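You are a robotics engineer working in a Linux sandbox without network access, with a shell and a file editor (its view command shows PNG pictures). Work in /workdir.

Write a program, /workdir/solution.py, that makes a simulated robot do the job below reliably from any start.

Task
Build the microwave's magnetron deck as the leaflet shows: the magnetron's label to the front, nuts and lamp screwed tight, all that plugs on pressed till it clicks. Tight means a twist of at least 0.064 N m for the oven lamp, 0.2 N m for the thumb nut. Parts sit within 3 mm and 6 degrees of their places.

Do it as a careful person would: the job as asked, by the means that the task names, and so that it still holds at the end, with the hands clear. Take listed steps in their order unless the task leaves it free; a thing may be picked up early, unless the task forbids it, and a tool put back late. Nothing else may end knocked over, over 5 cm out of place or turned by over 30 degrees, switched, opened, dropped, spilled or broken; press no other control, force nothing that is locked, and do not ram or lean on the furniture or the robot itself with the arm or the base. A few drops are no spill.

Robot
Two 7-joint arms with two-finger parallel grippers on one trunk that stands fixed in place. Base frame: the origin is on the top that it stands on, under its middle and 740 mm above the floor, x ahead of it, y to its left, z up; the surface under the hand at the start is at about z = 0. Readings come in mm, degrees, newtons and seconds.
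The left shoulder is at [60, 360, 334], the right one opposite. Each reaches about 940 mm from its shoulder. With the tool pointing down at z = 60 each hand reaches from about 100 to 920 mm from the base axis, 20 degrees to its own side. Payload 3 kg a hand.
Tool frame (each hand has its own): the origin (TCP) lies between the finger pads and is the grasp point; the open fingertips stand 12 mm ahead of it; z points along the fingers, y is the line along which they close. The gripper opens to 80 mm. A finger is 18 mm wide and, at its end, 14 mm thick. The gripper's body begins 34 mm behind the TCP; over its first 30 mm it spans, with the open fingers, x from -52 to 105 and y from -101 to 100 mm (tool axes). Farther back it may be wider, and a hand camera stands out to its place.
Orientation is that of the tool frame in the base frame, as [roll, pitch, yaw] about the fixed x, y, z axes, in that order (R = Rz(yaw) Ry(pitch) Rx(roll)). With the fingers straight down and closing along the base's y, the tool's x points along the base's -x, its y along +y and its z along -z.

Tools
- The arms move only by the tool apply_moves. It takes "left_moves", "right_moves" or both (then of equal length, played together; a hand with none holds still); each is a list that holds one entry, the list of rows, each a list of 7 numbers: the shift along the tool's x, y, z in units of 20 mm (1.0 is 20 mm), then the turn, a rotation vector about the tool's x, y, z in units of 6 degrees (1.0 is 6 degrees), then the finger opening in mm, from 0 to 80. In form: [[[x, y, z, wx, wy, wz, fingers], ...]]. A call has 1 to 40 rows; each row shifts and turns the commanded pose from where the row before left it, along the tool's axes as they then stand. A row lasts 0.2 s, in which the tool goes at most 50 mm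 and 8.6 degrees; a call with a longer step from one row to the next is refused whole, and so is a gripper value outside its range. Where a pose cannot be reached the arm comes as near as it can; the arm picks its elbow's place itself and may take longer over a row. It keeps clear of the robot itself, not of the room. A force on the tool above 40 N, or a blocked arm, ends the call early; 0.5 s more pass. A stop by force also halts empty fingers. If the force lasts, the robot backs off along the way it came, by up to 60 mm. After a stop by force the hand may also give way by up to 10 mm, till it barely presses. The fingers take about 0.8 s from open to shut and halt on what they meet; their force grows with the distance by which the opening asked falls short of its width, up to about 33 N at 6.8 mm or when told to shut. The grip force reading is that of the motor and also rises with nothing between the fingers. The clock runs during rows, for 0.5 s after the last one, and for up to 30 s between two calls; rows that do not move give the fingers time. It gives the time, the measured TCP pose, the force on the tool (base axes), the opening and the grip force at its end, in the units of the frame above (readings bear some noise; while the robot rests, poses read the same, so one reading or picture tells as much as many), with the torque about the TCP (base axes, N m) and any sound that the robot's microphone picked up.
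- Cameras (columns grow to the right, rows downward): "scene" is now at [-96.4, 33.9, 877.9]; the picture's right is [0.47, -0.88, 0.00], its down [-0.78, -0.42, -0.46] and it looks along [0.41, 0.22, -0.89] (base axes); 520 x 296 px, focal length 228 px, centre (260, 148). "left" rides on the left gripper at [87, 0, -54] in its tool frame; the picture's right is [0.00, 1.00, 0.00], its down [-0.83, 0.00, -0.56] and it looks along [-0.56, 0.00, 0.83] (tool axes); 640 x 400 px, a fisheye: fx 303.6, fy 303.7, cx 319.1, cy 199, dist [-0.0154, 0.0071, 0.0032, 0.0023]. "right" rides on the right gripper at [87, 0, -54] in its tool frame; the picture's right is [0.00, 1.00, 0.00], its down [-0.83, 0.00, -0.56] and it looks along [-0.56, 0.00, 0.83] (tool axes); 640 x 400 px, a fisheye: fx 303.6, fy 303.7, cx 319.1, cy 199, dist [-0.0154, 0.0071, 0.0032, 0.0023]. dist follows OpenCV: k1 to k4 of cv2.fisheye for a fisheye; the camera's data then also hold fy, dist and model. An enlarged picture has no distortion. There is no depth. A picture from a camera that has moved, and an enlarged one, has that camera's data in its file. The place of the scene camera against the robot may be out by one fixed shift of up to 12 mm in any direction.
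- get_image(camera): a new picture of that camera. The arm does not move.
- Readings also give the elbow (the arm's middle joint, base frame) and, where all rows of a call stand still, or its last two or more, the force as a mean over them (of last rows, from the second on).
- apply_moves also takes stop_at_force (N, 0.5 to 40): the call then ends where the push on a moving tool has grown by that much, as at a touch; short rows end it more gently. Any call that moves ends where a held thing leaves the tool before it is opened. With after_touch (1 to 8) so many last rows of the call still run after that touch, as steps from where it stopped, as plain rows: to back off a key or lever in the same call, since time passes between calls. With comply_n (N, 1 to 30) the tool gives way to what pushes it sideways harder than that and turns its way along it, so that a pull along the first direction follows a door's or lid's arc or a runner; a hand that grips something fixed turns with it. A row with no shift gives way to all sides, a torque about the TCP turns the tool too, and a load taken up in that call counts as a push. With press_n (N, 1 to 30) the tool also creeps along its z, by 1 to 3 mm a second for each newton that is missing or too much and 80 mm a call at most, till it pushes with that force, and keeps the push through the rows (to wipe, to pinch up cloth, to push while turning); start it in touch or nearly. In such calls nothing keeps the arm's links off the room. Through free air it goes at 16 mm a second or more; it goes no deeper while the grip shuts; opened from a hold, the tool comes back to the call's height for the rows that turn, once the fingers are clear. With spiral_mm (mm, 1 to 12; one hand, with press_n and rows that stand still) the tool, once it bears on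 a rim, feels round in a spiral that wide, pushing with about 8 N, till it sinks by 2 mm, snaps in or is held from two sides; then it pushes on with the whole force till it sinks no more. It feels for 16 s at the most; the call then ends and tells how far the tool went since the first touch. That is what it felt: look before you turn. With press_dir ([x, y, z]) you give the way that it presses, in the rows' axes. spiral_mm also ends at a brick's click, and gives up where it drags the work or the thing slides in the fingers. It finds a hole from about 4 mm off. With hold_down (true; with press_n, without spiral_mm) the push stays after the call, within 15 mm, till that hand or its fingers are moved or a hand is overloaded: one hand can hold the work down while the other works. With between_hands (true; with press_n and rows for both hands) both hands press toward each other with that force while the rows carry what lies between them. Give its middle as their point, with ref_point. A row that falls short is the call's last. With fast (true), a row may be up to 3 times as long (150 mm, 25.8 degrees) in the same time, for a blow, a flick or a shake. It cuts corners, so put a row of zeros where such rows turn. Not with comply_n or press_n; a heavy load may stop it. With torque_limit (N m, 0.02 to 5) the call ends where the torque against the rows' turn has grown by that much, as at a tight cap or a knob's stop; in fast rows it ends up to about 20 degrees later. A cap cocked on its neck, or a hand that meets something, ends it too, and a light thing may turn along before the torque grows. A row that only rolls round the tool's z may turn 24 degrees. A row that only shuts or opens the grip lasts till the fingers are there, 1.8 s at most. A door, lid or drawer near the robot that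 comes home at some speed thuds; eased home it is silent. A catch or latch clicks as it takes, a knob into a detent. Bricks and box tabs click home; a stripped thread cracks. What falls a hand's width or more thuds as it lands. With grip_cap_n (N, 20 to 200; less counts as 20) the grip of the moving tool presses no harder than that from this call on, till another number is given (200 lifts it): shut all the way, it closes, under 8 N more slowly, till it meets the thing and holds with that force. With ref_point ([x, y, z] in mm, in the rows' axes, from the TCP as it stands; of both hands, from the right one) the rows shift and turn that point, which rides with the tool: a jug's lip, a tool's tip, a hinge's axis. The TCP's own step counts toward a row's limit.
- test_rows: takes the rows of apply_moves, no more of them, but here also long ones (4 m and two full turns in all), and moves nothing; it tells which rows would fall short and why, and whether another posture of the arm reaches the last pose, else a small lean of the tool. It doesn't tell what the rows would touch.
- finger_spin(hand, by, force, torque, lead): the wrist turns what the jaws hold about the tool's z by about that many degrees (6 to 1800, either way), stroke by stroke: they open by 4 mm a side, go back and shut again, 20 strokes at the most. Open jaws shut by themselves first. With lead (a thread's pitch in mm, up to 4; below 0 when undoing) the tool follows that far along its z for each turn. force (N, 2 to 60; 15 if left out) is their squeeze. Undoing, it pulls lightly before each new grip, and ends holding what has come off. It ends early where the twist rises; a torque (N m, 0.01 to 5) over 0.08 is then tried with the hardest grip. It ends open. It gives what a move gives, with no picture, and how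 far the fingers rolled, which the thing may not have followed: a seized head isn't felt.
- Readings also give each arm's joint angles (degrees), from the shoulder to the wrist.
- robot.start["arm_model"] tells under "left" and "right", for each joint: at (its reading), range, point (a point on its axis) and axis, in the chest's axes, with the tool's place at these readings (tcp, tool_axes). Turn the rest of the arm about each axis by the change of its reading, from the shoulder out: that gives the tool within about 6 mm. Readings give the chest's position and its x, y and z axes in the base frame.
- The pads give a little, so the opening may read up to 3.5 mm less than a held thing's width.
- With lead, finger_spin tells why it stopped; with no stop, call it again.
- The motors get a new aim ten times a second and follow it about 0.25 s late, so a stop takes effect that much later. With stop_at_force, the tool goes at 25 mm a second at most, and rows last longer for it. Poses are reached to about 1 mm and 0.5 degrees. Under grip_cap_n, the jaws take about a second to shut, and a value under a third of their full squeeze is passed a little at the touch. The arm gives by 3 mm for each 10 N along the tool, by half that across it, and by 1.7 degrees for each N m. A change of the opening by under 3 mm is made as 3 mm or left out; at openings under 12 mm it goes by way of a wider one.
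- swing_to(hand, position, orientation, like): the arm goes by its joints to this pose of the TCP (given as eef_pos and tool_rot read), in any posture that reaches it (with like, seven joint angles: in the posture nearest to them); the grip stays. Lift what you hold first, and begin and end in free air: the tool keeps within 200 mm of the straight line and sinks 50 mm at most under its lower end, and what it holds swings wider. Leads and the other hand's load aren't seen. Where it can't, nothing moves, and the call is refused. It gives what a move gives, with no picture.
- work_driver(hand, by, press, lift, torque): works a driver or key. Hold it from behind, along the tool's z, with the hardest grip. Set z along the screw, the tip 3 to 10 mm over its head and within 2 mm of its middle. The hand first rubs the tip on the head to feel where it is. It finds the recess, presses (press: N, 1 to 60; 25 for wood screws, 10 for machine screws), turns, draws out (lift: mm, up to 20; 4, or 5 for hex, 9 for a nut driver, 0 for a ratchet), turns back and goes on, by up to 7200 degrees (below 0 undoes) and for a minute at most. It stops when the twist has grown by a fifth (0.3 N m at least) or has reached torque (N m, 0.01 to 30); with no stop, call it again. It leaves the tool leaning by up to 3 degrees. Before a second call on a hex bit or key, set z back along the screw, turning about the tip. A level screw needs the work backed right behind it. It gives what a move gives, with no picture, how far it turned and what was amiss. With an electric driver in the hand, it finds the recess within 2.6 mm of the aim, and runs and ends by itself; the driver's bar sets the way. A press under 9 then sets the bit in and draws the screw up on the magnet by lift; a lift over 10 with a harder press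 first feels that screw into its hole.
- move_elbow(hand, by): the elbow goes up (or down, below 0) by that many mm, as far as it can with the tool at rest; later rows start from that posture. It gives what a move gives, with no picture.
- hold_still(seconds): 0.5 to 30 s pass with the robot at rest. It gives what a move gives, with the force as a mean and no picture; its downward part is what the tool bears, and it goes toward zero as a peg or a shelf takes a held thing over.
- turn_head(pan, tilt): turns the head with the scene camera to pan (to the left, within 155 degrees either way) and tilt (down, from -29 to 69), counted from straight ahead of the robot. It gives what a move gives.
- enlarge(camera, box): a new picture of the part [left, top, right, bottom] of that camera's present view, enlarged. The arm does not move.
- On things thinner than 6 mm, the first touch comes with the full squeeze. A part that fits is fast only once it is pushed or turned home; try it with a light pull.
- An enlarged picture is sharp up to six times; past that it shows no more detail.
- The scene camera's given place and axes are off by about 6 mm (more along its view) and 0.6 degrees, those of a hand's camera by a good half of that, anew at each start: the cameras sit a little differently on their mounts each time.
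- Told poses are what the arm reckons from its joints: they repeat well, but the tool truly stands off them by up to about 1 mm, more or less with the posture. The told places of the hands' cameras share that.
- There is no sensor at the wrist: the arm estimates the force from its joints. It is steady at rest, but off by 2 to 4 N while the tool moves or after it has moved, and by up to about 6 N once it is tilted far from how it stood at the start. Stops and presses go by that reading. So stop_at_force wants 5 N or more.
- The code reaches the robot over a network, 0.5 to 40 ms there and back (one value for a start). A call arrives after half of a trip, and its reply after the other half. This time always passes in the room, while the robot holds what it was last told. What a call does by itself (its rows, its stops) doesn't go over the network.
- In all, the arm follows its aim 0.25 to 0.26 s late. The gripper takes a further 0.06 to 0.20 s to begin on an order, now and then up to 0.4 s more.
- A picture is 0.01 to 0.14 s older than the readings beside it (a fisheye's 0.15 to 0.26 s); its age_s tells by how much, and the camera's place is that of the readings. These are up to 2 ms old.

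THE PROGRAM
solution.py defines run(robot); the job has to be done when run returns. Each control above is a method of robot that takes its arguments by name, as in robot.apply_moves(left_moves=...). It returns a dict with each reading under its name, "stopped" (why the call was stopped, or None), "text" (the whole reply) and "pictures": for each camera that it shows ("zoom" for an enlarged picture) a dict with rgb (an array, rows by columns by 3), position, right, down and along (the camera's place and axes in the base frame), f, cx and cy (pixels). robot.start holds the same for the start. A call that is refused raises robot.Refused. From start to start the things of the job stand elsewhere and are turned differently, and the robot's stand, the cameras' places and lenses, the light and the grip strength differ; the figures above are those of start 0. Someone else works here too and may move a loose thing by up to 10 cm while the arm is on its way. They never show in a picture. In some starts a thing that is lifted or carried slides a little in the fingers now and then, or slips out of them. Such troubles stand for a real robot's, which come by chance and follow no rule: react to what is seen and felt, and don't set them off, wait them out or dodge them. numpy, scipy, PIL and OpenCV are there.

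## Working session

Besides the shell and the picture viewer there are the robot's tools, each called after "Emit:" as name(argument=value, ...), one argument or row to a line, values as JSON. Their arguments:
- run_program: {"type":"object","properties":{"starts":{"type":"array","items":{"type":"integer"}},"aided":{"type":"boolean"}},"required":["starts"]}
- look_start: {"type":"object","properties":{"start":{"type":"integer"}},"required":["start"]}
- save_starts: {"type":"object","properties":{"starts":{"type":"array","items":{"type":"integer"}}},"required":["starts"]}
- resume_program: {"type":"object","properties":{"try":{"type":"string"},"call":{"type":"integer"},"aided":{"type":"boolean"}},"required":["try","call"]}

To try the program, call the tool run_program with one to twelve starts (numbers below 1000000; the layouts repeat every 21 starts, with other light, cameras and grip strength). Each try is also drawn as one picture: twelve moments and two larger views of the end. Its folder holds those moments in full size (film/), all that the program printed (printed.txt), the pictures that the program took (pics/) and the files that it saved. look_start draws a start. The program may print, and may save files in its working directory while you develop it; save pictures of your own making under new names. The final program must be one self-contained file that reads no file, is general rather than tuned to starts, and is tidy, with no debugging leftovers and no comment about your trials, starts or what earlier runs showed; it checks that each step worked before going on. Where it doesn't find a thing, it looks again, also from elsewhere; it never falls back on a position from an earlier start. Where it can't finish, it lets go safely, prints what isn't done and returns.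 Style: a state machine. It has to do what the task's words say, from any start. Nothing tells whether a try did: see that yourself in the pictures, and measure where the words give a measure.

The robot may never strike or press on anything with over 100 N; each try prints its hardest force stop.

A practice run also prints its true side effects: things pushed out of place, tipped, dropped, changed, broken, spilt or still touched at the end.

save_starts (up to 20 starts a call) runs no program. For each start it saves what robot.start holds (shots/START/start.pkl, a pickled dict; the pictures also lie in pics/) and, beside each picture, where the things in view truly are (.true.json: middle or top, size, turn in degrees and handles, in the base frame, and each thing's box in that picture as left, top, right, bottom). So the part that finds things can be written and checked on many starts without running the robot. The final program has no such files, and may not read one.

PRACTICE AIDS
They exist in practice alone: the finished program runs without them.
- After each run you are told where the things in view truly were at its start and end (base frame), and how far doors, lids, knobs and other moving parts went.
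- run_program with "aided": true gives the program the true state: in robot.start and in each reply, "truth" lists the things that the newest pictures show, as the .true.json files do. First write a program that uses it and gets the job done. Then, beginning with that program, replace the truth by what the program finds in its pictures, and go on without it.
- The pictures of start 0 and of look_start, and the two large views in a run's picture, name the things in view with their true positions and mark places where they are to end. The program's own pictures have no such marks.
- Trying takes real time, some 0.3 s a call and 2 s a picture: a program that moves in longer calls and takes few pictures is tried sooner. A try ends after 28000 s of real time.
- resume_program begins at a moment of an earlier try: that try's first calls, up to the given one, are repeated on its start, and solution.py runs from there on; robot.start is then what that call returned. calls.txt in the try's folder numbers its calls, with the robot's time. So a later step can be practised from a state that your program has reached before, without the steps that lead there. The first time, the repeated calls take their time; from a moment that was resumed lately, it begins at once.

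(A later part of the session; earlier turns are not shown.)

```bash
cd /workdir/dev; sed -n 296,392p src/h_job.py
```

```text
        hints = [part] + [Thing(kind, part.pose @ middle @ turn(Z, 180) @ inv(middle))] * (kind.fold == 1)
        found = detect(kind, self.views, self.others(part), lambda place: np.linalg.norm(place - part.middle) < radius + 50,
                       finest=0.9, hints=hints)
        if not found:
            body.things.remove(part)
            self.refuted.append(part.middle)
            raise Setback(f'the {kind.name} is not where it was')
        print('  study %.2f' % found[0][0], np.round(kind.misfit(part.pose, found[0][1].pose), 1), found[0][1].middle.round(), found[0][1].pose[2, :3].round(2))  # dev
        part.pose = shift(z=max(0, -kind.shape.lowest(found[0][1].pose))) @ found[0][1].pose
        for thing in self.others(part, *self.fitted()):
            if (thing.kind in PARTS or thing.kind in TRAYS) and thing.kind.shape.distance(move(inv(thing.pose), [part.middle]))[0] < radius + 40:
                seen, sightings = refine(thing, self.views, self.others(thing), narrowing(4, 0.9), (3, 3, 1.5), 1 if thing.kind.flat else 3)
                print('    next to', thing.kind.name, '%.2f %.2f' % (agreement(sightings), max(s.share for s in sightings)), (seen.middle - thing.middle).round(1))  # dev
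                if agreement(sightings) > 0.3 and max(sighting.share for sighting in sightings) > 0.2:
                    thing.pose = seen.pose
        return self.verdict() or self.plan

    def search(self):
        """Looks for a part for this step: round where it was last, then all over the table and from other sides."""
        body, kind = self.body, self.step.kind
        last = self.part.middle if self.part and self.part.kind is kind else self.seat()[:3, 3]
        spots = sorted(SURVEY_SPOTS, key=lambda spot: np.linalg.norm(spot - last[:2]))
        views = []
        for count, slant in ((2, 20), (4, 45)):
            if not self.loose(kind) or not views:
                views += self.look_round(grid(2, 75) + [*last[:2], 20], 430, count, slant)
                self.take_stock(views, [kind])
        for slant in (15, 40):
            views = []
            for x, y in spots:
                if self.loose(kind):
                    return self.choose
                views += self.look_round(grid(3, 63) + [x, y, 5], 470, 1, slant)
                self.take_stock(views[-3:], [kind])
            body.things = [thing for thing in body.things if thing.kind not in PARTS or thing in self.fitted()]
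            self.take_stock(views, dict.fromkeys([kind, *PARTS]))
        if self.loose(kind):
            return self.choose
        self.setbacks += 3
        raise Setback(f'no {kind.name} is to be seen')

    # -- States: taking a part to its seat

    def goal_sites(self):
        """The part where it is let go on its seat; a round one also in finer turns."""
        step = self.step
        height = step.bearing - 1 if step.twist else 0
        for notch in (15, 3)[:1 + (step.kind.fold == ROUND)]:
            yield Site(self.body, self.part, shift(z=height) @ self.seat(), step.entry - height + 6, notch=notch)

    def plan(self):
        """Chooses the hand and the grip; if none serves at both ends, a place to lay the part down on the way."""
        body, part = self.body, self.part
        self.step.fast = False
        source = Site(body, part, part.pose, max(20, self.step.entry + 4), SLANT)
        within_reach = best_grip([source], body.hands)
        if self.setbacks and not within_reach or len(self.tried) > 4:
            push = best_push(body, part)
            if push:
                self.goal, self.target, self.stroke = push[1]
                return self.nudge
        for goal in self.goal_sites():
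            plan = within_reach and best_grip([source, goal], body.hands, self.penalty)
            if plan:
                break
        self.direct = plan is not None
        if not self.direct and within_reach and best_grip([goal], body.hands):
            plan = stopover(body, part, goal, lambda site: best_grip([source, site], body.hands, self.penalty))
        if plan is None:
            raise self.no_way(f'bring the {part.kind.name} to its seat')
        self.grip, (self.source, self.goal) = plan[1]
        self.hand = self.source.hand
        print('  plan %.1f' % plan[0], self.hand.side, 'lean', self.grip.lean, 'width', self.grip.width, 'direct', self.direct, 'open %.0f %.0f' % (self.source.opening, self.goal.opening), 'way', len(self.source.way), len(self.goal.way))  # dev
        return self.pick

    def nudge(self):
        """Pushes the part with shut fingers out of a place where it can't be gripped."""
        body, stance, tool = self.body, self.goal, self.target
        self.hand = hand = stance.hand
        self.grip, self.tried = None, []
        print('  push', hand.side, tool[:3, 3].round(), tool[:3, 2].round(2), self.stroke.round())  # dev
        body.travel(hand, stance.joints)
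        body.open_to(hand, 0, grip_cap_n=20)
        body.feel(hand, *[offset @ tool for offset in stance.way[1:]], tool)
        body.ensure_reach(hand, frame(self.stroke) @ tool)
        hand.trail.append(hand.pose)
        body.glide(hand, frame(self.stroke) @ tool, step=5, stop_at_force=9)
        self.part.pose = frame((hand.pose - tool)[:3, 3] * [0.9, 0.9, 0]) @ self.part.pose
        print('  pushed', (hand.pose - tool)[:3, 3].round(1), hand.force.round())  # dev
        body.back_out(hand)
        self.setbacks += 1
        return self.study if self.setbacks <= MOST_SETBACKS else self.give_up

    def pick(self):
        """Goes down round the part with open fingers, grips it and lifts it."""
        body, hand, part, stance = self.body, self.hand, self.part, self.source
        body.travel(hand, stance.joints)
```

```bash
cd /workdir/dev; cat src/f_plan.py src/g_steps.py
```

```text
# ---------------------------------------------------------------------------
# Choosing how to hold a thing
# ---------------------------------------------------------------------------

LEANS = (0, 7, 13, 18, 24, 32, 39, 45, 51, 58, 68, 80, 90, 105, 120, 135, 150, 165, 180)
DEPTHS = (2, 5, 8, 11, 14, 17)
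SLANT = 0.55
EXIT_STEPS = [((0, 0, 1), -1.0), *[((*side, up), 0.3 - 0.8 * up) for up in (1, 0) for side in ((1, 0), (0, 1), (0, -1), (-1, 0))]]
PROBES = np.array([(x, y, -34) for x in (-20, 20) for y in (-101, -50, 0, 50, 101)]
                  + [(x, y, z) for x, z in ((-52, -43), (96, -46), (76, -60)) for y in (-13, 13)], float)
PAD = np.array(list(itertools.product(np.linspace(-8, 8, 9), [0], np.linspace(-5, 12, 18))))


@dataclass(eq=False)
class Grip:
    """`tool` is the tool's pose in the thing's frame."""
    tool: np.ndarray
    width: float
    lean: float


@dataclass(eq=False)
class Stance:
    """How a hand gets at a thing: from the posture `joints` in free air to the posture `inner`.

    `way` holds the shifts of the tool from its last pose at the start, at each bend, and where the thing comes free.
    `at` is the thing's pose, in that one of its like-looking turns to which the grip refers.
    """
    hand: Hand
    joints: np.ndarray
    way: list
    inner: np.ndarray
    opening: float
    at: np.ndarray


@cache
def grips_of(kind):
    """(cost, grip) for each way to hold a thing of this kind."""
    grips = []
    for (middle, axis, width, cost), sign, depth in itertools.product(kind.grips, BOTH, DEPTHS):
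        endwise, toward = axis is kind.axis, -X if axis is Z else -Z
        if sign < 0 and kind.fold > 1 and not endwise:
            continue
        upright = frame(middle, np.column_stack([np.cross(sign * axis, toward), sign * axis, toward]))
        for lean in [0] if endwise and kind.fold == ROUND else {side * degrees for degrees in LEANS for side in BOTH}:
            tool = upright @ turn(Y, lean) @ shift(z=-depth)
            covered = kind.shape.distance(move(tool, PAD + Y * (width / 2 - 1)), 2) < 0
            spare = min(kind.shape.distance(move(tool, PAD * 1.12 + Y * side * (width / 2 + 3)), 3).min() for side in BOTH)
            if spare > 0.6 and (covered.mean() > 0.2 or depth <= 11):
                grips.append((cost + (depth / 8) ** 2 + abs(lean) / 25, Grip(tool, width, lean)))
    return grips


class Site:
    """A thing in one pose, and the ways in which the hands can get at it there.

    `rise` is how far the thing must go straight up to come free; `slant` is the sine by which the pads may lean.
    A round thing is tried at every `notch` degrees. `sway` is the mm across the closing line, and the degrees about
    the thing's upright, for which the hand needs room either way. `gone` is a thing that will not be in the way.
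    """

    def __init__(self, body, thing, pose, rise, slant=0.1, notch=15, sway=None, gone=None):
        self.body, self.kind, self.rise, self.slant, self.sway = body, thing.kind, rise, slant, sway
        self.poses = pose @ self.kind.turns
        if self.kind.fold == ROUND:
            pose = level(pose, self.kind.axis)
            self.poses = np.array([pose @ side @ turn(self.kind.axis, -degrees)
                                   for side in self.kind.turns[::ROUND] for degrees in np.arange(0, 360, notch)])
        self.others = [other for other in body.things if other not in (thing, gone)]
        self.here = Thing(self.kind, pose)
        self.spot = Spot(self.others + [self.here], self.here.middle)
        self.around = Spot(self.others, self.here.middle)
        for name in ('clear_turns', 'fit', 'room', 'stance'):
            setattr(self, name, cache(getattr(self, name)))

    def clear_turns(self, grip):
        """The thing's turns in which the gripper is about level, points down, and has no corner in anything."""
        tools = self.poses @ grip.tool
        turns = np.flatnonzero((tools[:, 2, 2] < -0.1) & (np.abs(tools[:, 2, 1]) < self.slant))
        probes = PROBES @ tools[turns, :3, :3].swapaxes(1, 2) + tools[turns, None, :3, 3]
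        return turns[self.spot.distance(probes.reshape(-1, 3)).reshape(-1, len(PROBES)).min(1) > 0]

    def options(self, grip, hand):
        """(first cost, turn) for each turn in which this hand may be able to apply the grip."""
        turns = self.clear_turns(grip)
        tools = self.poses[turns] @ grip.tool
        wrists = np.linalg.norm(tools[:, :3, 3] - tools[:, :3, 2] * REACH - hand.arm.shoulder, axis=1)
        outward = unit((self.here.middle - hand.arm.shoulder) * [1, 1, 0])
        costs = 2 * (1 + tools[:, 2, 2]) + 12 * tools[:, 2, 1] ** 2 + 0.2 * (1 + tools[:, :3, 0] @ outward)
        return [(cost, index) for cost, index, wrist in zip(costs, turns, wrists) if 120 < wrist < 805]

    def swayed(self, pose):
        """The tool's poses at the ends of its sway."""
        if self.sway is None:
            return []
        across, axis = unit(np.cross(pose[:3, 1], Z)) * self.sway[0], frame(self.here.middle)
        return [motion @ pose for side in BOTH
                for motion in (frame(across * side), axis @ turn(Z, self.sway[1] * side) @ inv(axis))]

    def tightness(self, pose, opening, width):
        """The cost of the gripper's being close to things, or None if it touches them."""
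        fingers = rest = np.inf
        for each in [pose, *self.swayed(pose)]:
            fingers, rest = np.minimum((fingers, rest), self.spot.clearance(each, opening))
            if fingers < 0.8 or rest < 1.5:
                return None
        fingers = min(fingers, self.around.clearance(pose, width)[0])
        return None if fingers < 0.8 else 3 * np.exp((0.8 - fingers) / 1.5) + 4 * np.exp((1.5 - rest) / 3)

    def fit(self, grip, index):
        """The cost of this grip in this turn, and how wide the fingers can open there; or None."""
        for extra, spare in ((0, 14), (0.8, 9), (2, 5)):
            opening = min(WIDE, grip.width + spare)
            tight = self.tightness(self.poses[index] @ grip.tool, opening, grip.width)
            if tight is not None:
                return extra + tight, opening
        return None

    def room(self, grip, hand):
        return Room(self.others + [self.here], hand.arm, self.body.other(hand).arm.balls(PARKED),
                    move(inv(grip.tool), self.kind.shape.outline))

    def stance_in(self, grip, hand, index):
        """The best (cost, stance) for this grip and hand in this turn, or None."""
        if not self.fit(grip, index):
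            return None
        (tight, opening), pose, room = self.fit(grip, index), self.poses[index] @ grip.tool, self.room(grip, hand)
        postures = hand.arm.postures(pose, 4)
        costs = hand.arm.strain(postures) + np.abs(postures - hand.joints).mean(1) / 120
        ranked = np.argsort(costs)[:40]
        if not len(ranked):
            return None
        spare = room.clearance(postures[ranked], with_hand=False) - 5 - (self.sway[0] if self.sway else 0)
        costs[ranked] += (1 + len(hand.arm.shunned)) * 2 * np.exp(-np.maximum(spare, 0) / 6)
        for k in sorted(ranked[spare > 0], key=costs.__getitem__)[:9:4]:
            ends = [hand.arm.nearest(end, postures[k]) for end in self.swayed(pose)]
            found = (all(end is not None and np.abs(end - postures[k]).max() < 20 for end in ends)
                     and self.way_out(pose, opening, grip, postures[k], room))
            if found:
                return tight + costs[k] + found[0], Stance(hand, *found[1:], postures[k], opening, self.poses[index])
        return None

    def stance(self, grip, hand):
        """The best (cost, stance) for this grip and hand, or None."""
        return cheapest(self.options(grip, hand), lambda index: self.stance_in(grip, hand, index), 1.5)

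    def way_out(self, pose, opening, grip, joints, room):
        """Cost, posture in free air, and the way from there to the pose; or None. It is sought upward first."""
        free = frame(unit(Z - pose[2, 1] * pose[:3, 1]) * self.rise) @ pose
        if any(min(self.spot.clearance(blend(pose, free, share), opening)) < 0.6 for share in (0.3, 0.6, 1)):
            return None
        load = move(inv(grip.tool), self.kind.shape.outline)
        outward = unit((pose[:3, 3] - room.arm.shoulder) * [1, 1, 0])
        axes = 30 * np.array([outward, np.cross(Z, outward), Z])
        order = itertools.count()
        queue, tried = [(0.0, next(order), [(0, 0, 0), (0, 0, 0)], joints)], set()
        while queue and len(tried) < 36:
            rank, _, cells, before = heapq.heappop(queue)
            if cells[0] in tried:
                continue
            tried.add(cells[0])
            here, halfway = (frame(cell @ axes) @ free for cell in (np.array(cells[0]), np.mean(cells[:2], axis=0)))
            if cells[0] != cells[1] and any(min(*self.spot.clearance(p, opening), self.around.distance(move(p, load)).min()) < 1.5
                                            for p in (here, halfway)):
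                continue
            posture = room.arm.nearest(here, before)
            if posture is None or np.abs(posture - before).max() > 35 or room.clearance(posture, False)[0] < 3:
                continue
            if cells[0][2] and room.clearance(posture)[0] > MARGIN - 4:
                steps = np.diff(cells, axis=0)
                bends = [cell for cell, a, b in zip(cells[1:], steps, steps[1:]) if (a != b).any()]
                return (0.7 * np.abs(steps[:, :2]).sum() + 0.5 * room.arm.strain(posture), posture,
                        [frame(cell @ axes) @ free @ inv(pose) for cell in np.array([cells[0], *bends])])
            for step, price in EXIT_STEPS:
                heapq.heappush(queue, (rank + price, next(order), [tuple(np.add(cells[0], step)), *cells], posture))
        return None


def level(pose, axis):
    """A round thing's pose, turned about its axis till one of its other axes is level."""
    along = pose[:3, :3] @ axis
    sideways = unit(np.cross(Z if abs(along[2]) < 0.999 else X, along))
    return frame(pose[:3, 3], np.column_stack([along, sideways, np.cross(along, sideways)] if axis is X
                                              else [np.cross(sideways, along), sideways, along]))


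def best_grip(sites, hands, penalty=lambda grip, hand: 0):
    """The cheapest (cost, (grip, stances)) with which one hand can hold the thing at all of the sites, or None."""
    options = []
    for (cost, grip), hand in itertools.product(grips_of(sites[0].kind), hands):
        firsts = [min((first for first, _ in site.options(grip, hand)), default=None) for site in sites]
        if None not in firsts:
            options.append((cost + sum(firsts) + penalty(grip, hand), (grip, hand, sum(firsts))))

    def rate(option):
        grip, hand, counted = option
        found = []
        for site in sites:
            found.append(site.stance(grip, hand))
            if not found[-1]:
                return None
        return sum(cost for cost, _ in found) - counted, (grip, [stance for _, stance in found])

    return cheapest(options, rate, 2.5 * len(sites))


def best_pull(deck, home, seats, things):
    """The shift of the deck that leaves the hands most room at these seats; it stays close to `home` and off the things."""
    wires = np.vstack([move(thing.pose, thing.kind.shape.wires) for thing in things])

    def rate(pull):
        if pull.any() and min(DECK.shape.distance(move(inv(deck.pose), wires - pull * share), 3).min() for share in (0.5, 1)) < 1.5:
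            return None
        return 0, pull

    def cost(pull):
        x, y, _ = (move(deck.pose, seats) + pull - SHOULDER).T
        room = np.hypot(x, y) - np.clip(y + 30, 0, [np.inf, 0]) / 2
        return np.exp((175 - room) / 20).sum() + 0.15 * pull.any() + np.linalg.norm(pull) / 500

    pulls = [turn(Z, degrees)[:3, 0] * length for degrees in range(-90, 16, 5) for length in range(0, 43, 3)]
    return cheapest([(cost(pull), pull) for pull in pulls
                     if not pull.any() or np.linalg.norm(deck.middle + pull - home) < 43], rate)[1]


def best_push(body, thing):
    """How shut fingers can push the thing to where it can be gripped: (cost, (stance, tool's pose, stroke)), or None."""
    shape = thing.kind.shape
    wires, foot = move(thing.pose, shape.wires), thing.middle * [1, 1, 0] + Z * shape.lowest(thing.pose)
    others = Spot([other for other in body.things if other is not thing], thing.middle)
    feet = [hand.arm.shoulder[:2] for hand in body.hands]

    def cost(push):
        room = others.distance(move(frame(push + 3 * Z) @ thing.pose, shape.outline), table=False).min()
        apart = np.linalg.norm((foot + push)[:2] - feet, axis=1).min()
        return np.linalg.norm(push) / 50 + 4 * np.exp(-room / 30) + np.exp((200 - apart) / 40) + body.random.random()

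    def rate(option):
        heading, length = option
        ahead = heading[:3, 0]
        if (foot[2] > 14 or not body.on_table(foot + ahead * length, 60)
                or any(others.distance(wires + ahead * gone + 1.5 * Z).min() < 0 for gone in range(4, length + 1, 3))):
            return None
        for degrees, half in ((0, 9), (90, 14)):
            lead_in = half - 3
            tips = Thing(STUD, frame(foot + ahead * (((wires - foot) @ ahead).min() - half - lead_in)) @ heading @ turn(Z, degrees))
            stroke = ahead * (length + lead_in)
            plan = best_grip([Site(body, tips, tips.pose, 20), Site(body, tips, frame(stroke) @ tips.pose, 20, gone=thing)],
                             body.hands, lambda grip, hand: grip.tool[2, 3])
            if plan and best_grip([Site(body, thing, frame(ahead * length) @ thing.pose, 20, SLANT)], body.hands):
                grip, (stance, _) = plan[1]
                return 0, (stance, tips.pose @ grip.tool, stroke)
        return None

    pushes = itertools.product([turn(Z, degrees) for degrees in range(0, 360, 20)], (40, 70, 110))
    return cheapest([(cost(heading[:3, 0] * length), (heading, length)) for heading, length in pushes], rate)


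def free_places(body, thing, count=8):
    """Places on the table with much room around them, and far apart."""
    places = np.array(list(itertools.product(range(130, 620, 20), range(-800, 801, 20), [0.0])))
    room = np.min([box_distance(np.abs(move(inv(other.pose @ pose), places + [0, 0, 8])) - half)
                   for other in body.things if other is not thing for pose, half in other.kind.shape.blocks], axis=0)
    reaches = np.sort([np.linalg.norm((places - hand.arm.shoulder)[:, :2], axis=1) for hand in body.hands], axis=0)
    room -= thing.kind.shape.radius
    worth = np.where((room > 8) & body.on_table(places, 120), np.minimum(room, 110) + 50 * (reaches[1] < 680), -np.inf)
    worth -= np.maximum(np.abs(reaches[0] - 450) - 100, 0) / 3 + np.linalg.norm(places - thing.middle, axis=1) / 20
    chosen = []
    while len(chosen) < count and np.isfinite(worth.max()):
        chosen.append(places[worth.argmax()])
        worth[np.linalg.norm(places - chosen[-1], axis=1) < 110] = -np.inf
    return chosen


def stopover(body, thing, goal, reach):
    """The cheapest plan that lays the thing down where it can be taken up again as the goal wants it, or None.

    `reach` gives the (cost, plan) by which the thing gets to a site. If there is no such place, the thing is laid on
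    another side, from which there may be.
    """
    kind = thing.kind
    downs = sorted(kind.downs, key=lambda down: angle(kind.nearest(kind.resting(down), thing.pose)[2, :3], thing.pose[2, :3]))
    downs = [down for down in downs if kind.stands(down)]
    cups = [tray.pose @ LAMP_CUP for tray in body.known(LAMP_TRAY) if kind is LAMP]
    poses = [cup for cup in cups if not kind.same(cup, thing.pose, 10, 30)]
    poses += [frame(place) @ turn(Z, yaw) @ kind.resting(down) for place in free_places(body, thing)
              for yaw in body.random.permutation(np.arange(0, 360, 45)) for down in downs[:3] if yaw < kind.period(down)]
    plans, others = [], []
    for pose in poses:
        site = Site(body, thing, pose, 20)
        there = reach(site)
        onward = there and best_grip([goal, site], body.hands)
        if there:
            same_side = angle(kind.nearest(pose, thing.pose)[2, :3], thing.pose[2, :3]) < 30
            (plans if onward else others).append((there[0] + (onward[0] if onward else 20 * same_side), there[1]))
        if len(plans) >= 3:
            break
    return min(plans or others, key=lambda plan: plan[0], default=None)


# ---------------------------------------------------------------------------
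# The leaflet's steps
# ---------------------------------------------------------------------------

@dataclass(eq=False)
class Step:
    """A part goes on its base at `seat` (in the base's frame).

    entry: the height over the seat at which the two first meet.  bearing: the height at which it stops when rightly
    aimed and not pushed.  clicks: it is pressed home.  twist, lead: the torque in N m to which it is screwed, and its
    thread's pitch.  fast: it has clicked or come tight.
    """
    kind: Kind
    base: Kind
    seat: np.ndarray
    entry: float
    bearing: float = 1.0
    clicks: bool = False
    twist: float = 0.0
    lead: float = 0.0
    part: Thing = None
    fast: bool = False


def leaflet_steps():
    return [*[Step(GROMMET, DECK, shift(65, 68 * side, 12), 32) for side in BOTH],
            Step(GASKET, DECK, shift(-110, 0, 36), 4, 2),
            Step(MAGNETRON, DECK, shift(-110, 0, 40.3), 20),
            Step(MOTOR, DECK, shift(65, 0, 24), 20),
            *[Step(NUT, DECK, shift(-110, 75 * side, 43.3), 15.3, 5.5, twist=0.2, lead=1) for side in BOTH],
            *[Step(NUT, DECK, shift(65, 68 * side, 27.8), 16.2, 5.5, twist=0.2, lead=1) for side in BOTH],
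            Step(LID, MAGNETRON, shift(-16, 0, 77), 8, clicks=True),
            Step(CUTOUT, MAGNETRON, shift(30, 0, 55), 6, clicks=True),
            Step(DUCT, DECK, shift(-18, 0, 12), 15),
            Step(WHEEL, MOTOR, shift(0, 0, 39.6), 14, clicks=True),
            Step(RELAY, DECK, shift(165, -5, 24), 8, 3, clicks=True),
            Step(FUSE, DECK, shift(165, -66, 25.3), 6, 2.5, clicks=True),
            Step(CAPACITOR, DECK, shift(165, 60, 12), 22),
            Step(BOOT, CAPACITOR, shift(0, 0, 79), 10, clicks=True),
            Step(LAMP, DECK, shift(-190, -50, 16), 16, 9.4, twist=0.064, lead=2.8)]
```

```bash
cd /workdir/dev; cat src/c_search.py
```

```text
# ---------------------------------------------------------------------------
# Finding things by colour and shape
# ---------------------------------------------------------------------------

COLOURS = ('black', 'iron', 'metal', 'white', 'brass', 'orange', 'red', 'teal', 'blue', 'mat')
ALIKE = {'black': ('black', 'iron'), 'white': ('white', 'metal')}
DIRECTIONS = [Z] + [move(turn(Z, azimuth + 15 * (row % 2)) @ turn(Y, slant), Z)
                    for row, slant in enumerate((16, 30, 44, 58)) for azimuth in range(0, 360, 60 if row == 0 else 30)]


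def ramp(values, zero, one):
    return np.clip((values - zero) / (one - zero), 0, 1)


def mat_colour(rgb):
    """The colour of the green mat in a picture, or None if little of it shows."""
    pixels = rgb[::6, ::6].reshape(-1, 3) + 4.0
    red, blue = np.log(pixels[:, [0, 2]] / pixels[:, 1:2]).T
    green = (-0.5 < red) & (red < -0.1) & (-0.4 < blue) & (blue < -0.02) & (pixels[:, 1] > 60)
    return np.median(pixels[green], axis=0) if green.mean() > 0.15 else None


@lru_cache(maxsize=20)
def colour_maps(view):
    """For each colour, how well each pixel shows it (0 to 255), judged against the mat."""
    logs = np.log((cv2.GaussianBlur(view.rgb, (0, 0), 0.8) + np.float32(4)) / view.hand.mat.astype(np.float32))
    red, blue, light = logs[..., 0] - logs[..., 1], logs[..., 2] - logs[..., 1], logs.max(-1)
    grey = ramp(red, 0.06, 0.14) * ramp(red, 0.42, 0.32) * ramp(blue, -0.15, -0.05) * ramp(blue, 0.32, 0.22)
    plain = ramp(red, -0.3, -0.15) * ramp(red, 0.5, 0.35) * ramp(blue, -0.35, -0.2) * ramp(blue, 0.42, 0.28)
    maps = (np.maximum(grey * ramp(light, -0.15, -0.45), plain * ramp(light, -0.9, -1.3)),
            grey * ramp(light, -1.1, -0.7), grey * ramp(light, -0.6, -0.2), grey * ramp(light, -0.35, 0.1),
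            ramp(blue, -0.15, -0.35) * ramp(red, 0.72, 0.6), ramp(red, 0.5, 0.65) * ramp(blue, -0.15, -0.3),
            ramp(red, 0.7, 0.95) * ramp(blue, -0.35, -0.2), ramp(red, -0.15, -0.3) * ramp(blue, 0.33, 0.22),
            ramp(blue, 0.28, 0.42), ramp(np.hypot(red, blue), 0.14, 0.07))
    return (np.array(maps) * 255).astype(np.uint8)


def fill(mask, view, points):
    local = move(inv(view.pose), points)
    if local[:, 2].max() > 10:
        pixels = np.clip(view.pixels(local[local[:, 2] > 10]), -5000, 5000)
        cv2.fillConvexPoly(mask, cv2.convexHull(pixels.round().astype(np.int32)), 1)


@lru_cache(maxsize=20)
def robot_mask(view):
    mask = np.zeros(view.rgb.shape[:2], np.uint8)
    for thing in view.cover:
        for solid in thing.kind.shape.solids:
            fill(mask, view, move(thing.pose, solid.corners))
    for *centre, radius in view.balls:
        fill(mask, view, centre + radius * np.vstack([DIRECTIONS[-24:], -np.array(DIRECTIONS[-24:]), X, -X, Y, -Y])
             @ align(unit(centre - view.pose[:3, 3]), Z)[:3, :3] * 1.12)
    return mask


def taken(view, known, key):
    """The pixels that can't show a new thing of the key colour: the robot, and what is known to be there."""
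    mask = robot_mask(view).copy()
    for thing in known:
        for solid in thing.kind.shape.solids:
            if not thing.kind.flat or solid.colour not in ('metal', 'blue', None) or solid.colour in ALIKE.get(key, (key,)):
                fill(mask, view, move(thing.pose, solid.corners + np.sign(solid.corners - solid.centre) * solid.rounding))
    return cv2.dilate(mask, np.ones((3, 3), np.uint8))


@cache
def template(kind, rest):
    """Points of a resting thing as seen from above, and a ring around it: their places and colours, each point's
    share in its colour, and each colour's share in the whole."""
    shape, pose = kind.shape, kind.resting(kind.downs[rest])
    points, normals, solids = (part[:2500] for part in shape.faces)
    shown = np.zeros(len(points))
    for direction in np.array(DIRECTIONS[:19:2]) @ pose[:3, :3]:
        shown += np.maximum(normals @ direction, 0) * ~shape.hides(direction * 2000, points, slack=0.02, owner=solids)
    named = np.array([solid.colour or '' for solid in shape.solids])[solids]
    rows = []
    named[(named == 'mirror') & (normals @ pose[2, :3] > 0.7)] = 'metal'
    for index, colour in enumerate(COLOURS):
        own = np.flatnonzero((named == colour) & (shown > 0.5))
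        if len(own):
            area = shown[own].sum()
            own = own[:36]
            rows.append(np.column_stack([move(pose, points[own]), np.full(len(own), index),
                                         shown[own] / shown[own].sum() * area ** 0.5]))
    main = max(rows, key=lambda group: group[:, 4].sum())[0, 3]
    rows = np.vstack(rows)
    rows[:, 4] *= 0.75 / rows[:, 4].sum()
    corners = move(pose, shape.corners)
    height = corners[:, 2].max()
    hull = corners[ConvexHull(corners[:, :2]).vertices, :2]
    hull = np.vstack([hull, hull[:1]])
    way = np.r_[0, np.cumsum(np.linalg.norm(np.diff(hull, axis=0), axis=1))]
    ring = np.column_stack([np.interp(np.linspace(0, way[-1], 24, endpoint=False), way, side) for side in hull.T])
    outward = unit(np.roll(ring, -1, 0) - np.roll(ring, 1, 0))[:, ::-1] * [1, -1]
    ring = np.column_stack([ring + outward * (4 + 0.15 * min(height, 60)), np.tile([min(height, 60) / 2, ~int(main), 0.25 / 24], (24, 1))])
    rows = np.vstack([rows, ring])
    groups = rows[:, 4:] * (rows[:, 3:4] == np.unique(rows[:, 3]))
    return rows[:, :3], rows[:, 3].astype(int), (groups / groups.sum(0)).astype(np.float32), groups.sum(0)


class Evidence:
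    """What one picture has to say about a thing of one kind, leaving out what is known already."""

    def __init__(self, view, kind, known):
        self.view, self.kind = view, kind
        self.maps = colour_maps(view)
        self.free = 1 - taken(view, known, kind.key)
        self.free[[0, -1]] = self.free[:, [0, -1]] = 0
        self.lens = np.column_stack([view.f * X, view.f * Y, [*view.middle + 0.5, 1]]) @ inv(view.pose)[:3]

    def seeds(self):
        """Middles of the patches of the kind's key colour that are of a likely size."""
        patches = ((self.maps[COLOURS.index(self.kind.key)] > 128) & self.free).astype(np.uint8)
        _, _, sizes, middles = cv2.connectedComponentsWithStats(cv2.morphologyEx(patches, cv2.MORPH_OPEN, np.ones((2, 2))))
        places = self.view.cast(middles[1:], self.kind.shape.centre[2])
        areas = sizes[1:, cv2.CC_STAT_AREA] * (np.linalg.norm(places - self.view.pose[:3, 3], axis=1) / self.view.f) ** 2
        return middles[1:][areas > self.kind.key_area]

    def share(self, places):
        """The share of the places that are in sight, weighted by how large they show."""
        distance = np.linalg.norm(places.mean(0) - self.view.pose[:3, 3])
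        return self.read(np.zeros((1, 3)), places, np.zeros(1, int))[1].mean() * self.view.f / distance

    def read(self, points, places, colours):
        """How well the points, shifted to each of the places, show their colours; and whether they are in sight."""
        column, row, depth = ((points @ self.lens[k, :3]).astype(np.float32)[..., None, :]
                              + (places @ self.lens[k, :3] + self.lens[k, 3]).astype(np.float32)[:, None] for k in range(3))
        width, height = self.view.size.tolist()
        depth = np.maximum(depth, 1)
        flat = (row / depth).clip(0, height - 1).astype(np.int32) * width + (column / depth).clip(0, width - 1).astype(np.int32)
        match = self.maps.take(flat + np.maximum(colours, ~colours).astype(np.int32) * self.free.size)
        free = self.free.take(flat)
        return ((match ^ ((colours < 0) * 255).astype(np.uint8)) * free).astype(np.float32) / 255, free.astype(np.float32)

    def scores(self, rest, yaws, places):
        """Summed match, and summed weight in sight, of the resting thing for each yaw at each place."""
        points, colours, weights, _ = template(self.kind, rest)
        match, free = self.read(points @ about_z(np.radians(yaws)).swapaxes(1, 2), places, colours)
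        return match @ weights, free @ weights


def pooled(evidence, rest, yaws, places):
    match, weight = np.sum([e.scores(rest, yaws, places) for e in evidence], axis=0)
    shares = template(evidence[0].kind, rest)[3] + 0.15
    return np.exp(np.log(0.05 + 0.95 * match / (weight + 0.15)) @ shares / shares.sum())


def grid(count, step):
    steps = np.arange(-count, count + 1) * step
    return np.array(list(itertools.product(steps, steps, [0.0])))


def guesses(kind, evidence, allowed, yaws=None):
    """Resting poses that fit the colours: (score, thing), best first."""
    radius, found, tried = kind.shape.radius, [], []
    for first in evidence:
        eye = first.view.pose[:3, 3]
        for seed, rest in itertools.product(first.seeds(), range(len(kind.downs))):
            points, colours, weights, _ = template(kind, rest)
            mark = (weights.sum(1) * (colours == COLOURS.index(kind.key))) @ points
            spot = first.view.cast(seed, mark[2] + 4)
            if not allowed(spot) or any(r == rest and np.linalg.norm(spot - p) < radius / 5 for r, p in tried):
                continue
            tried.append((rest, spot))
            turns = np.arange(0, kind.period(kind.downs[rest]), 12.0) if yaws is None else yaws
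            places = spot - Z * (mark[2] + 4) + grid(6, (radius / 2 + np.linalg.norm(mark[:2])) / 6)
            places[:, 2] = 0 if kind.flat else 4
            seeing = [first] + sorted((e for e in evidence if e is not first), key=lambda e: -e.share(places))[:3]
            seeing = [e for e in seeing if e is first or e.share(places)]
            table = pooled(seeing if kind.flat else [first], rest, turns, places)
            best = table.max(1)
            peaks = np.flatnonzero((best >= np.roll(best, 1)) & (best >= np.roll(best, -1)) & (best > max(0.4, 0.85 * best.max())))
            for peak in peaks[np.argsort(-best[peaks])][:4]:
                place, yaw = places[table[peak].argmax()], turns[peak]
                if not kind.flat:
                    ray = (place + Z * mark[2] - eye) / (place[2] + mark[2] - eye[2])
                    trials = place + np.arange(-4, 37, 4)[:, None] * ray
                    place = trials[(pooled(seeing, rest, [yaw], trials)[0] - trials[:, 2] / 2000).argmax()]
                for step in (radius / 14, radius / 40):
                    near, trials = yaw + np.arange(-1, 2) * 70 * step / radius, place + grid(2, step)
                    fine = pooled(seeing, rest, near, trials)
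                    row, column = np.unravel_index(fine.argmax(), fine.shape)
                    yaw, place = near[row], trials[column]
                found.append((fine.max() - 0.02 * rest, Thing(kind, frame(place) @ turn(Z, yaw) @ kind.resting(kind.downs[rest]))))
    return sorted(found, key=lambda entry: -entry[0])


def colour_fit(thing, evidence):
    """How well the thing's visible faces show their colours."""
    shape = thing.kind.shape
    points, normals, solids = (part[:500] for part in shape.faces)
    colours = np.array([COLOURS.index(s.colour) if s.colour in COLOURS else -1 for s in shape.solids])[solids]
    groups = colours[:, None] == np.unique(colours[colours >= 0])
    total = weight = 0.0
    for each in evidence:
        eye = move(inv(thing.pose), each.view.pose[:3, 3])
        facing = np.maximum((unit(eye - points) * normals).sum(1), 0) * ~shape.hides(eye, points, 0.02, solids)
        match, free = each.read(move(thing.pose, points), np.zeros((1, 3)), np.maximum(colours, 0))
        total, weight = total + (facing * match[0]) @ groups, weight + (facing * free[0]) @ groups
    return float(np.exp(np.average(np.log(0.03 + total / (weight + 1e-6)), weights=weight ** 0.5 + 1e-9)))


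def best_views(thing, views, others, count=3):
    points = move(thing.pose, thing.kind.shape.outline)
    worth = [view.clear(points, others, thing).mean() * view.f / np.linalg.norm(thing.middle - view.pose[:3, 3]) for view in views]
    return [views[k] for k in np.argsort(worth)[::-1][:count] if worth[k] > 0.2 * max(worth)]


def overlap(a, b):
    points = move(inv(a.pose) @ b.pose, b.kind.shape.faces[0][:200])
    return (a.kind.shape.distance(points, 5) < 1).mean() > 0.15


def narrowing(first, last):
    return np.geomspace(first, last, 2 + int(np.log(first / last) / 0.36))


def tipped(thing):
    """The thing leaning to each side, as it may on the edge of another."""
    middle, small = frame(thing.middle), thing.kind.shape.radius < 40
    return [Thing(thing.kind, middle @ turn(turn(Z, side)[:3, 0], degrees) @ inv(middle) @ thing.pose)
            for degrees in ((25, 50) if small else (12, 26)) for side in range(0, 360, 60)]


def detect(kind, views, known, allowed, count=1, yaws=None, finest=1.5, hints=()):
    """Up to `count` things of this kind that the views show, besides the known things: (quality, thing) each.

    `hints` are things to try first."""
    evidence = [Evidence(view, kind, known) for view in views]
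    fitted, starts, tries = [], [], 2 + 4 * len(kind.downs)

    def fit(guess, seeing):
        thing, sightings = refine(guess, seeing, known, narrowing(2.5 + kind.shape.radius / 10, finest), *kind.slack)
        quality = agreement(sightings) * colour_fit(thing, [e for e in evidence if e.view in seeing]) ** 0.5
        return (quality - 0.15) * np.mean([s.weights.sum() for s in sightings]) ** 0.6, quality, thing, seeing

    ranked = guesses(kind, evidence, allowed, yaws)
    for score, guess in [(1, hint) for hint in hints] + ranked:
        if len(starts) >= tries * count or ranked and score < 0.75 * ranked[0][0]:
            break
        near = [other for other in starts if np.linalg.norm(other.middle - guess.middle) < kind.shape.radius]
        seeing = best_views(guess, views, known)
        if not seeing or len(near) > 0.8 * tries or any(kind.same(guess.pose, other.pose, kind.shape.radius / 4, 11) for other in near):
            continue
        starts.append(guess)
        fitted.append(fit(guess, seeing))
    chosen, retries = [], 0 if kind.flat else 2 + count
    for worth, quality, thing, seeing in sorted(fitted, key=lambda entry: -entry[0]):
        rivals = [other for other in known + [t for _, t in chosen] if other.kind.flat == kind.flat]
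        if len(chosen) == count or any(overlap(other, thing) for other in rivals):
            continue
        while retries and 0.13 < quality < 0.45:
            retries -= 1
            best = max((fit(guess, seeing) for guess in tipped(thing)), key=lambda entry: entry[0])
            if best[0] < worth + 0.1 * abs(worth):
                break
            worth, quality, thing, _ = best
        if quality > 0.24 and not any(overlap(other, thing) for other in rivals):
            chosen.append((quality, thing))
    return chosen


def find_trays(views, known, allowed):
    """The trays look much alike: of the places that fit each, takes the best set in which none overlap."""
    options = [[(0, None), *detect(kind, views, known, allowed, 3, yaws)]
               for kind, yaws in ((LAMP_TRAY, CROSSWISE), (FUSE_TRAY, CROSSWISE), (NUT_TRAY, None))]
    sets = [entries for entries in itertools.product(*options)
            if not any(a and b and overlap(a, b) for (_, a), (_, b) in itertools.permutations(entries, 2))]
    return [tray for _, tray in max(sets, key=lambda entries: sum(quality for quality, _ in entries)) if tray]


def find_leaflet(views, known, deck):
    """The leaflet stands behind the deck and faces the robot."""
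    places = deck.middle * [1, 1, 0] + [320, 0, 0] + grid(14, 10)
    place = places[pooled([Evidence(view, LEAFLET, known) for view in views], 0, [-90], places)[0].argmax()]
    fits = []
    for sideways in range(-150, 151, 30):
        guess = Thing(LEAFLET, shift(place[0], deck.middle[1] + sideways) @ turn(Z, -90) @ LEAFLET.resting(-Z))
        leaflet, sightings = refine(guess, best_views(guess, views, known), known, narrowing(25, 4), *LEAFLET.slack)
        fits.append((agreement(sightings), leaflet))
    return max(fits, key=lambda entry: entry[0])
```

```bash
cd /workdir/dev; cat src/b_shapes.py; sed -n 280,296p src/h_job.py
```

```text
# ---------------------------------------------------------------------------
# The things of the job
# ---------------------------------------------------------------------------

BOTH = (-1, 1)
ROUND = 24


@dataclass(eq=False)
class Kind:
    """What is known of one kind of thing, in its own frame (z up as it is fitted).

    key: the colour by which it is spotted.  key_area: the smallest patch of that colour worth a look, in square mm.
    fold: how many equal turns about `axis` leave it the same.  flips: it may also go in upside down.
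    downs: the directions that may point at the table when it lies loose.
    grips: (middle between the pads, closing axis, width, cost) of each way to hold it.
    flat: it stands level on the table, and other things may lie on it.  squeeze: the hardest grip for it, in N.
    """
    name: str
    shape: Shape
    key: str = None
    key_area: float = 0.0
    fold: int = 1
    flips: bool = False
    downs: tuple = (-Z,)
    grips: tuple = ()
    axis: np.ndarray = field(default_factory=lambda: Z)
    flat: bool = False
    squeeze: float = 200

    def __post_init__(self):
        turns = [turn(self.axis, 360 * k / self.fold) for k in range(self.fold)]
        if self.flips:
            turns += [spin @ frame(self.shape.centre) @ turn(Y, 180) @ frame(-self.shape.centre) for spin in turns]
        self.turns = np.array(turns)
        self.slack = (8, (10, 10, 12)) if self.grips else ((20, 20, 0.1), (0.05, 0.05, 6))

    def resting(self, down):
        """Its pose on a level surface through the origin, with its middle over the origin."""
        pose = align(down, -Z)
        middle = move(pose, self.shape.centre)
        return shift(-middle[0], -middle[1], -self.shape.lowest(pose)) @ pose

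    def stands(self, down):
        """Whether it can be set down with this side below and will stay so."""
        corners = move(self.resting(down), self.shape.corners)
        feet = corners[corners[:, 2] < 1.5, :2]
        if self.fold == ROUND and abs(unit(down) @ self.axis) < 0.5:
            return np.ptp(feet, axis=0).max() > 11
        return min(-feet.min(0).max(), feet.max(0).min()) > 0.09 * corners[:, 2].max()

    def period(self, down):
        """The turn about the vertical after which it rests the same."""
        return 360 / sum(angle(spin[:3, :3] @ down, down) < 1 for spin in self.turns)

    def nearest(self, pose, to):
        """Of the poses in which it looks the same as in `pose`, the one turned least from `to`."""
        alike = pose @ self.turns
        pose = alike[np.argmax((alike[:, :3, :3] * to[:3, :3]).sum((1, 2)))]
        if self.fold == ROUND:
            pose = pose @ turn(self.axis, rotvec(inv(pose) @ to) @ self.axis)
        return pose

    def misfit(self, a, b):
        """How far its middle, and by how many degrees it, differs between two poses."""
        centre = frame(self.shape.centre)
        return gap(self.nearest(a, b) @ centre, b @ centre)

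    def same(self, a, b, mm, degrees):
        distance, turned = self.misfit(a, b)
        return distance < mm and turned < degrees


def deck_solids():
    solids = [box(429.5, 199.5, (9, 12), 'metal', 0.8), box(420, 190, (0, 9), weight=0),
              box(79.4, 181, (12, 36), 'metal', 0.8, at=(-110, 0)),
              cylinder(12.5, (36, 39.2), 'metal', at=(-110, 0)), hole(10, 39.2, 1, 'dark', at=(-110, 0)),
              cylinder(16, (12, 16), 'white', at=(-190, -50)), cylinder(12.9, (16, 32.1), 'white', at=(-190, -50)),
              hole(8.25, 32.1, 1, 'dark', at=(-190, -50)), patch(69.8, 21.7, 12, 1, 'brass', at=(-18.2, -83.2)),
              box(57.7, 39.6, (12, 33.8), 'black', 0.3, at=(165, 60)), patch(52.2, 34, 33.8, at=(165, 60)),
              box(35.9, 35.9, (12, 23.9), 'black', 0.3, at=(165, -5)),
              box(49.7, 25.7, (12, 15.9), 'black', 0.3, at=(165, -66))]
    for side in BOTH:
        solids += [cylinder(8.1, (36, 40.5), 'metal', at=(-110, 75 * side)),
                   cylinder(3, (40.5, 58.6), 'metal', at=(-110, 75 * side)),
                   cylinder(3, (12, 27), 'metal', at=(-18, 45 * side)),
                   cylinder(3, (12, 44), 'metal', at=(65, 68 * side)),
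                   patch(4, 9.2, 23.9, at=(165 + 7 * side, -5))]
        solids += [box(5.8, y, (15.9, 25.3), 'brass', at=(165 + 14.5 * side, -66)) for y in ((-8.3, -5.6), (5.6, 8.3))]
    return solids


def magnetron_solids():
    solids = [box(47.7, 179.6, (0, 3), 'metal'), box(85.6, 73.6, (3, 55), 'metal'),
              box(49.7, 58, (55, 85.2), 'metal', 1.5, at=(-16, 0)), patch(41.9, 49.9, 85.3, 1, 'black', at=(-16, 0)),
              lathe([(4, 55), (4, 60), (3.2, 61)], 'brass', at=(30, 0)), cylinder(8, (-20, 0), weight=0)]
    for side in BOTH:
        solids += [hole(4, 3, at=(0, 75 * side)),
                   hole(1, 85.4, 1, 'orange', at=(-16 + 10 * side, 0), scale=(6.8, 19))]
    return solids


def motor_solids():
    solids = [box(31.7, 163.6, (0, 3.8), 'metal', 0.3), box(53.6, (-29.9, 12), (3.8, 33.5), 'iron'),
              cylinder(8.55, (33.5, 39.8), 'metal'), lathe([(3, 39.8), (3, 52.8), (2, 53.8)], 'metal'),
              box(37.8, (12, 29.3), (4.7, 32.4), 'orange', 4, weight=0.5)]
    for side in BOTH:
        solids += [hole(4, 3.8, at=(0, 68 * side)), box(8, (12, 29.9), (4, 33.8), 'white', 0.8, at=(23 * side, 0))]
    return solids


def duct_solids():
    solids = [box(43.7, 67.7, (83.3, 85.9), 'teal', 0.3), box(32, 15.9, (85.9, 100), 'teal', 1.8)]
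    for side in BOTH:
        solids += [box(43.7, 2.6, (0, 83.3), 'teal', 0.3, at=(0, 32.55 * side)),
                   cylinder(8.55, (0, 7.9), 'teal', at=(0, 45 * side)), hole(3.5, 7.9, at=(0, 45 * side))]
    return solids


def capacitor_solids():
    can = joined(cylinder(13.4, (0, 78.6), 'mirror', at=(11.5, 0), stretch=(0, 2.4)),
                 cylinder(7.5, (0, 78.6), at=(-17.3, 0), stretch=(0, 8.3)))
    return [can, box(27.8, 11.9, (79, 88.6), 'black', 1.2), box(40, 24, (78.5, 78.7), 'white', weight=0),
            *[box(24.3, 0.8, (33.6, 63.9), 'white', at=(0, 15.5 * side)) for side in BOTH]]


DECK = Kind('deck', Shape(deck_solids(), 3), 'brass', 600, flat=True)
GROMMET = Kind('grommet', Shape([cylinder(9.48, (0, 12), 'black'), hole(3.5, 12, weight=0.5),
                                 hole(3.5, 0, -1, weight=0.5)], 1),
               'black', 90, ROUND, True, (-Z, X),
               [*[((x, 0, 6), Y, 19, abs(x)) for x in (0, -6.5, 6.5)], ((0, 0, 6), Z, 12, 3)], squeeze=20)
GASKET = Kind('gasket', Shape([cylinder(20.85, (0, 4), 'brass'), hole(13.8, 4), hole(13.8, 0, -1)]),
              'brass', 150, ROUND, True, (-Z,), [((0, 0, 2.7), Y, 41.5, 0)])
MAGNETRON = Kind('magnetron', Shape(magnetron_solids(), 3, [(shift(z=33), np.array([43, 37, 53])),
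                                                            (shift(z=2), np.array([24, 90, 2]))]),
                 'orange', 100, 1, False,
                 (-Z, (0, 0.25, -1), (0, -0.25, -1), X, -X), [((-16, 0, 71), X, 50, 0), ((-4, 0, 45), Y, 74, 2), ((-8, 0, 71), Y, 58, 1)])
MOTOR = Kind('motor', Shape(motor_solids(), 2.5), 'orange', 100, 1, False, (-Z, X, -X),
             [((0, -2, 22), X, 54, 0), ((0, 0, 20), Y, 59.5, 6)])
NUT = Kind('nut', Shape([lathe([(12.85, 5), (12.85, 14), (12.5, 15)], 'brass'), cylinder(8.6, (0, 5), 'brass'),
                         hole(3.3, 15), hole(3.3, 0, -1)], 1),
           'brass', 120, ROUND, False, (-Z, Z, X), [((0, 0, 10), Y, 25.5, 0), ((0, 0, 7.5), Z, 15, 3)])
LID = Kind('lid', Shape([box(55.8, 63.8, (0, 10.9), 'black', 0.6), box(16.2, 39.7, (10.9, 22.9), 'black', 1.8),
                         patch(50, 58, 0, -1)], 2),
           'black', 900, 2, False, (-Z, Z), [((0, 0, 17.5), X, 16, 0), ((0, 0, 17.5), Y, 40, 0.5), ((0, 0, 6), X, 56, 2)])
CUTOUT = Kind('cutout', Shape([cylinder(9.5, (0, 7.1), 'metal'), cylinder(9.5, (7.1, 22), 'orange'),
                               cylinder(2.8, (22, 25), 'black'), hole(5.3, 0, -1)], 1),
              'orange', 60, ROUND, False, (X, -Z), [((0, 0, 14), Y, 19, 0), ((0, 0, 12.5), Z, 25, 20)])
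DUCT = Kind('duct', Shape(duct_solids(), 2.5), 'teal', 700, 2, False, (-Z, X),
            [((0, 0, 93), Y, 16, 0), ((0, 0, 93), X, 32, 0.5), ((0, 0, 72), Y, 68, 3)])
WHEEL = Kind('wheel', Shape([cylinder(28, (0, 2), 'white'), cylinder(28, (26, 28), 'white'), hole(22.4, 28),
                             cylinder(27, (2, 26), 'white', weight=0.3)], 2),
             'white', 300, ROUND, False, (-Z, Z, X), [((0, 0, 20), Y, 55, 0), ((0, 0, 14), Z, 28, 5)])
CAPACITOR = Kind('capacitor', Shape(capacitor_solids(), 2), 'black', 90, 1, False, (-Z, Y, -Y, -X, X),
                 [((0, 0, z), axis, width, cost + abs(z - 66) / 12)
                  for z in (66, 42, 18) for axis, width, cost in ((Y, 31.5, 0), (X, 49.7, 1.5))])
RELAY = Kind('relay', Shape([box(29.8, 27.6, (0, 31.9), 'brass', 1.2),
                             *[box(1.2, 5.8, (-8, 0), 'brass', weight=2, at=(7 * side, 0)) for side in BOTH]]),
             'brass', 300, 2, False, (Y, X, Z, -Z), [((0, 0, 19), X, 30, 0), ((0, 0, 19), Y, 28, 0), ((0, 0, 12), Z, 40, 20)])
FUSE = Kind('fuse', Shape([cylinder(5, z, colour, pose=turn(Y, 90)) for z, colour in
                           (((-18.65, -10.5), 'metal'), ((-10.5, 10.5), 'white'), ((10.5, 18.65), 'metal'))], 1),
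            'white', 80, ROUND, True, (-Z,), [((0, 0, 0), Y, 10, 0), ((0, 0, 0), X, 37.3, 20)], X)
BOOT = Kind('boot', Shape([box(35.9, 20, (0, 9), 'red', 0.3), box(35.8, 19.8, (7, 18.7), 'red', 2),
                           patch(30, 14, 0, -1)]),
            'red', 150, 2, False, (-Z, Y, Z, X), [((0, 0, 11), Y, 20, 0), ((0, 0, 11), X, 36, 0.5), ((0, 0, 9.3), Z, 18.7, 5)])
LAMP = Kind('lamp', Shape([lathe([(4, 0), (6.6, 3.3), (6.6, 18)], 'brass'),
                           lathe([(6.9, 18), (12.4, 26), (12.4, 43.5), (11, 47), (4, 54)], 'white')]),
            'white', 150, ROUND, False, (X, (1, 0, -0.24), -Z), [((0, 0, 37), Y, 25, 0), ((0, 0, 27), Z, 54, 20)], squeeze=20)
STUD = Kind('stud', Shape([cylinder(4.5, (0, 15))]), grips=[((0, 0, 9), Y, 9, 0)])

TRAYS = (
    Kind('lamp tray', Shape([box(269, 69.2, (0, 8), 'blue', 1), cylinder(11.8, (8, 22), 'blue', at=(-100, 0)),
                             cylinder(11.8, (8, 21.5), 'blue', at=(100, 0))], 3), 'blue', 1500, flat=True),
    Kind('fuse tray', Shape([box(280.5, 69.2, (0, 8), 'blue', 1),
                             *[box(4, 28, (8, 18), 'blue', 0.5, at=(-110 + 12 * side, 0)) for side in BOTH],
                             *[box(6, 17.6, (8, 20.8), 'blue', 0.5, at=(-45 + 14.6 * side, 0)) for side in BOTH]], 3),
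         'blue', 1500, flat=True),
    Kind('nut tray', Shape([box(180, 100, (0, 8), 'blue', 1),
                            *[cylinder(2, (8, 13.5), 'blue', at=(x, 28 * side), weight=0)
                              for x in (-60, 0, 60) for side in BOTH]], 3), 'blue', 1500, 2, flat=True),
    Kind('magnetron stand', Shape([box(76, 116, (0, 8), 'blue', 1), box(70, 84, (8, 32.5), 'blue', weight=0)], 3),
         'blue', 200, 2, flat=True))
LAMP_TRAY, FUSE_TRAY, NUT_TRAY, STAND = TRAYS
LAMP_CUP = shift(-100, 0, 8)
CROSSWISE = np.arange(-126, -53, 12.0)
LEAFLET = Kind('leaflet', Shape(
    [Solid([(x, y, z) for x in (-210, 210) for y, z in ((0, 0), (0, 4), (150, 264), (152, 262))], 'white'),
     Solid([(x, y, z) for x in (-208, 208) for y, z in ((4, 0), (200, 0), (152, 258))], weight=0)], 6,
    [(turn(X, -30) @ shift(0, 90, 150), np.array([212, 94, 156]))]), 'white', 20000)
WALL = Kind('wall', Shape([box(3000, (0, 200), (0, 1500))], 200))
MAST = Kind('mast', Shape(
    [cylinder(47, (0, 55)), cylinder(34, (55, 90)), box((-115, 77), 56, (84, 105)),
     Solid([(x - 0.17 * z, y, z) for x in (-8, 32) for y in (-18, 18) for z in (105, 800)]),
     *[lathe([(76, 0), (76, 20), (58, 140)], at=(25, 360 * side), stretch=(42, 8)) for side in BOTH]], 6,
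    [(shift(0, 0, 42), np.array([47, 47, 42])), (shift(-19, 0, 95), np.array([96, 28, 11])),
     (turn(Y, -9.6) @ shift(12, 0, 460), np.array([22, 20, 355])), (shift(-130, 0, 880), np.array([110, 100, 90])),
     (shift(-600, 0, 500), np.array([550, 5, 500]))]))
UNKNOWN = Kind('what is not yet seen', Shape([box((100, 900), 2400, (0, 130))], 200))


@dataclass(eq=False)
class Thing:
    kind: Kind
    pose: np.ndarray

    @property
    def middle(self):
        return move(self.pose, self.kind.shape.centre)


    def choose(self):
        """Turns to the first step that is not done, and to the nearest part for it."""
        self.step = next((step for step in self.steps if not step.part), None)
        if self.step is None:
            return self.finish
        parts = self.loose(self.step.kind)
        if not parts:
            return self.search
        self.part = min(parts, key=lambda part: np.linalg.norm(part.middle - self.seat()[:3, 3]))
        return self.study

    def study(self):
        """Takes a close look from two sides at the part and at what lies next to it."""
        body, part, kind = self.body, self.part, self.part.kind
        radius, middle = kind.shape.radius, frame(kind.shape.centre)
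        self.views = self.look_round(np.vstack([corners_of(part), around(part.middle, 32)]), 200 + radius, 2, border=0.2)
        hints = [part] + [Thing(kind, part.pose @ middle @ turn(Z, 180) @ inv(middle))] * (kind.fold == 1)
```

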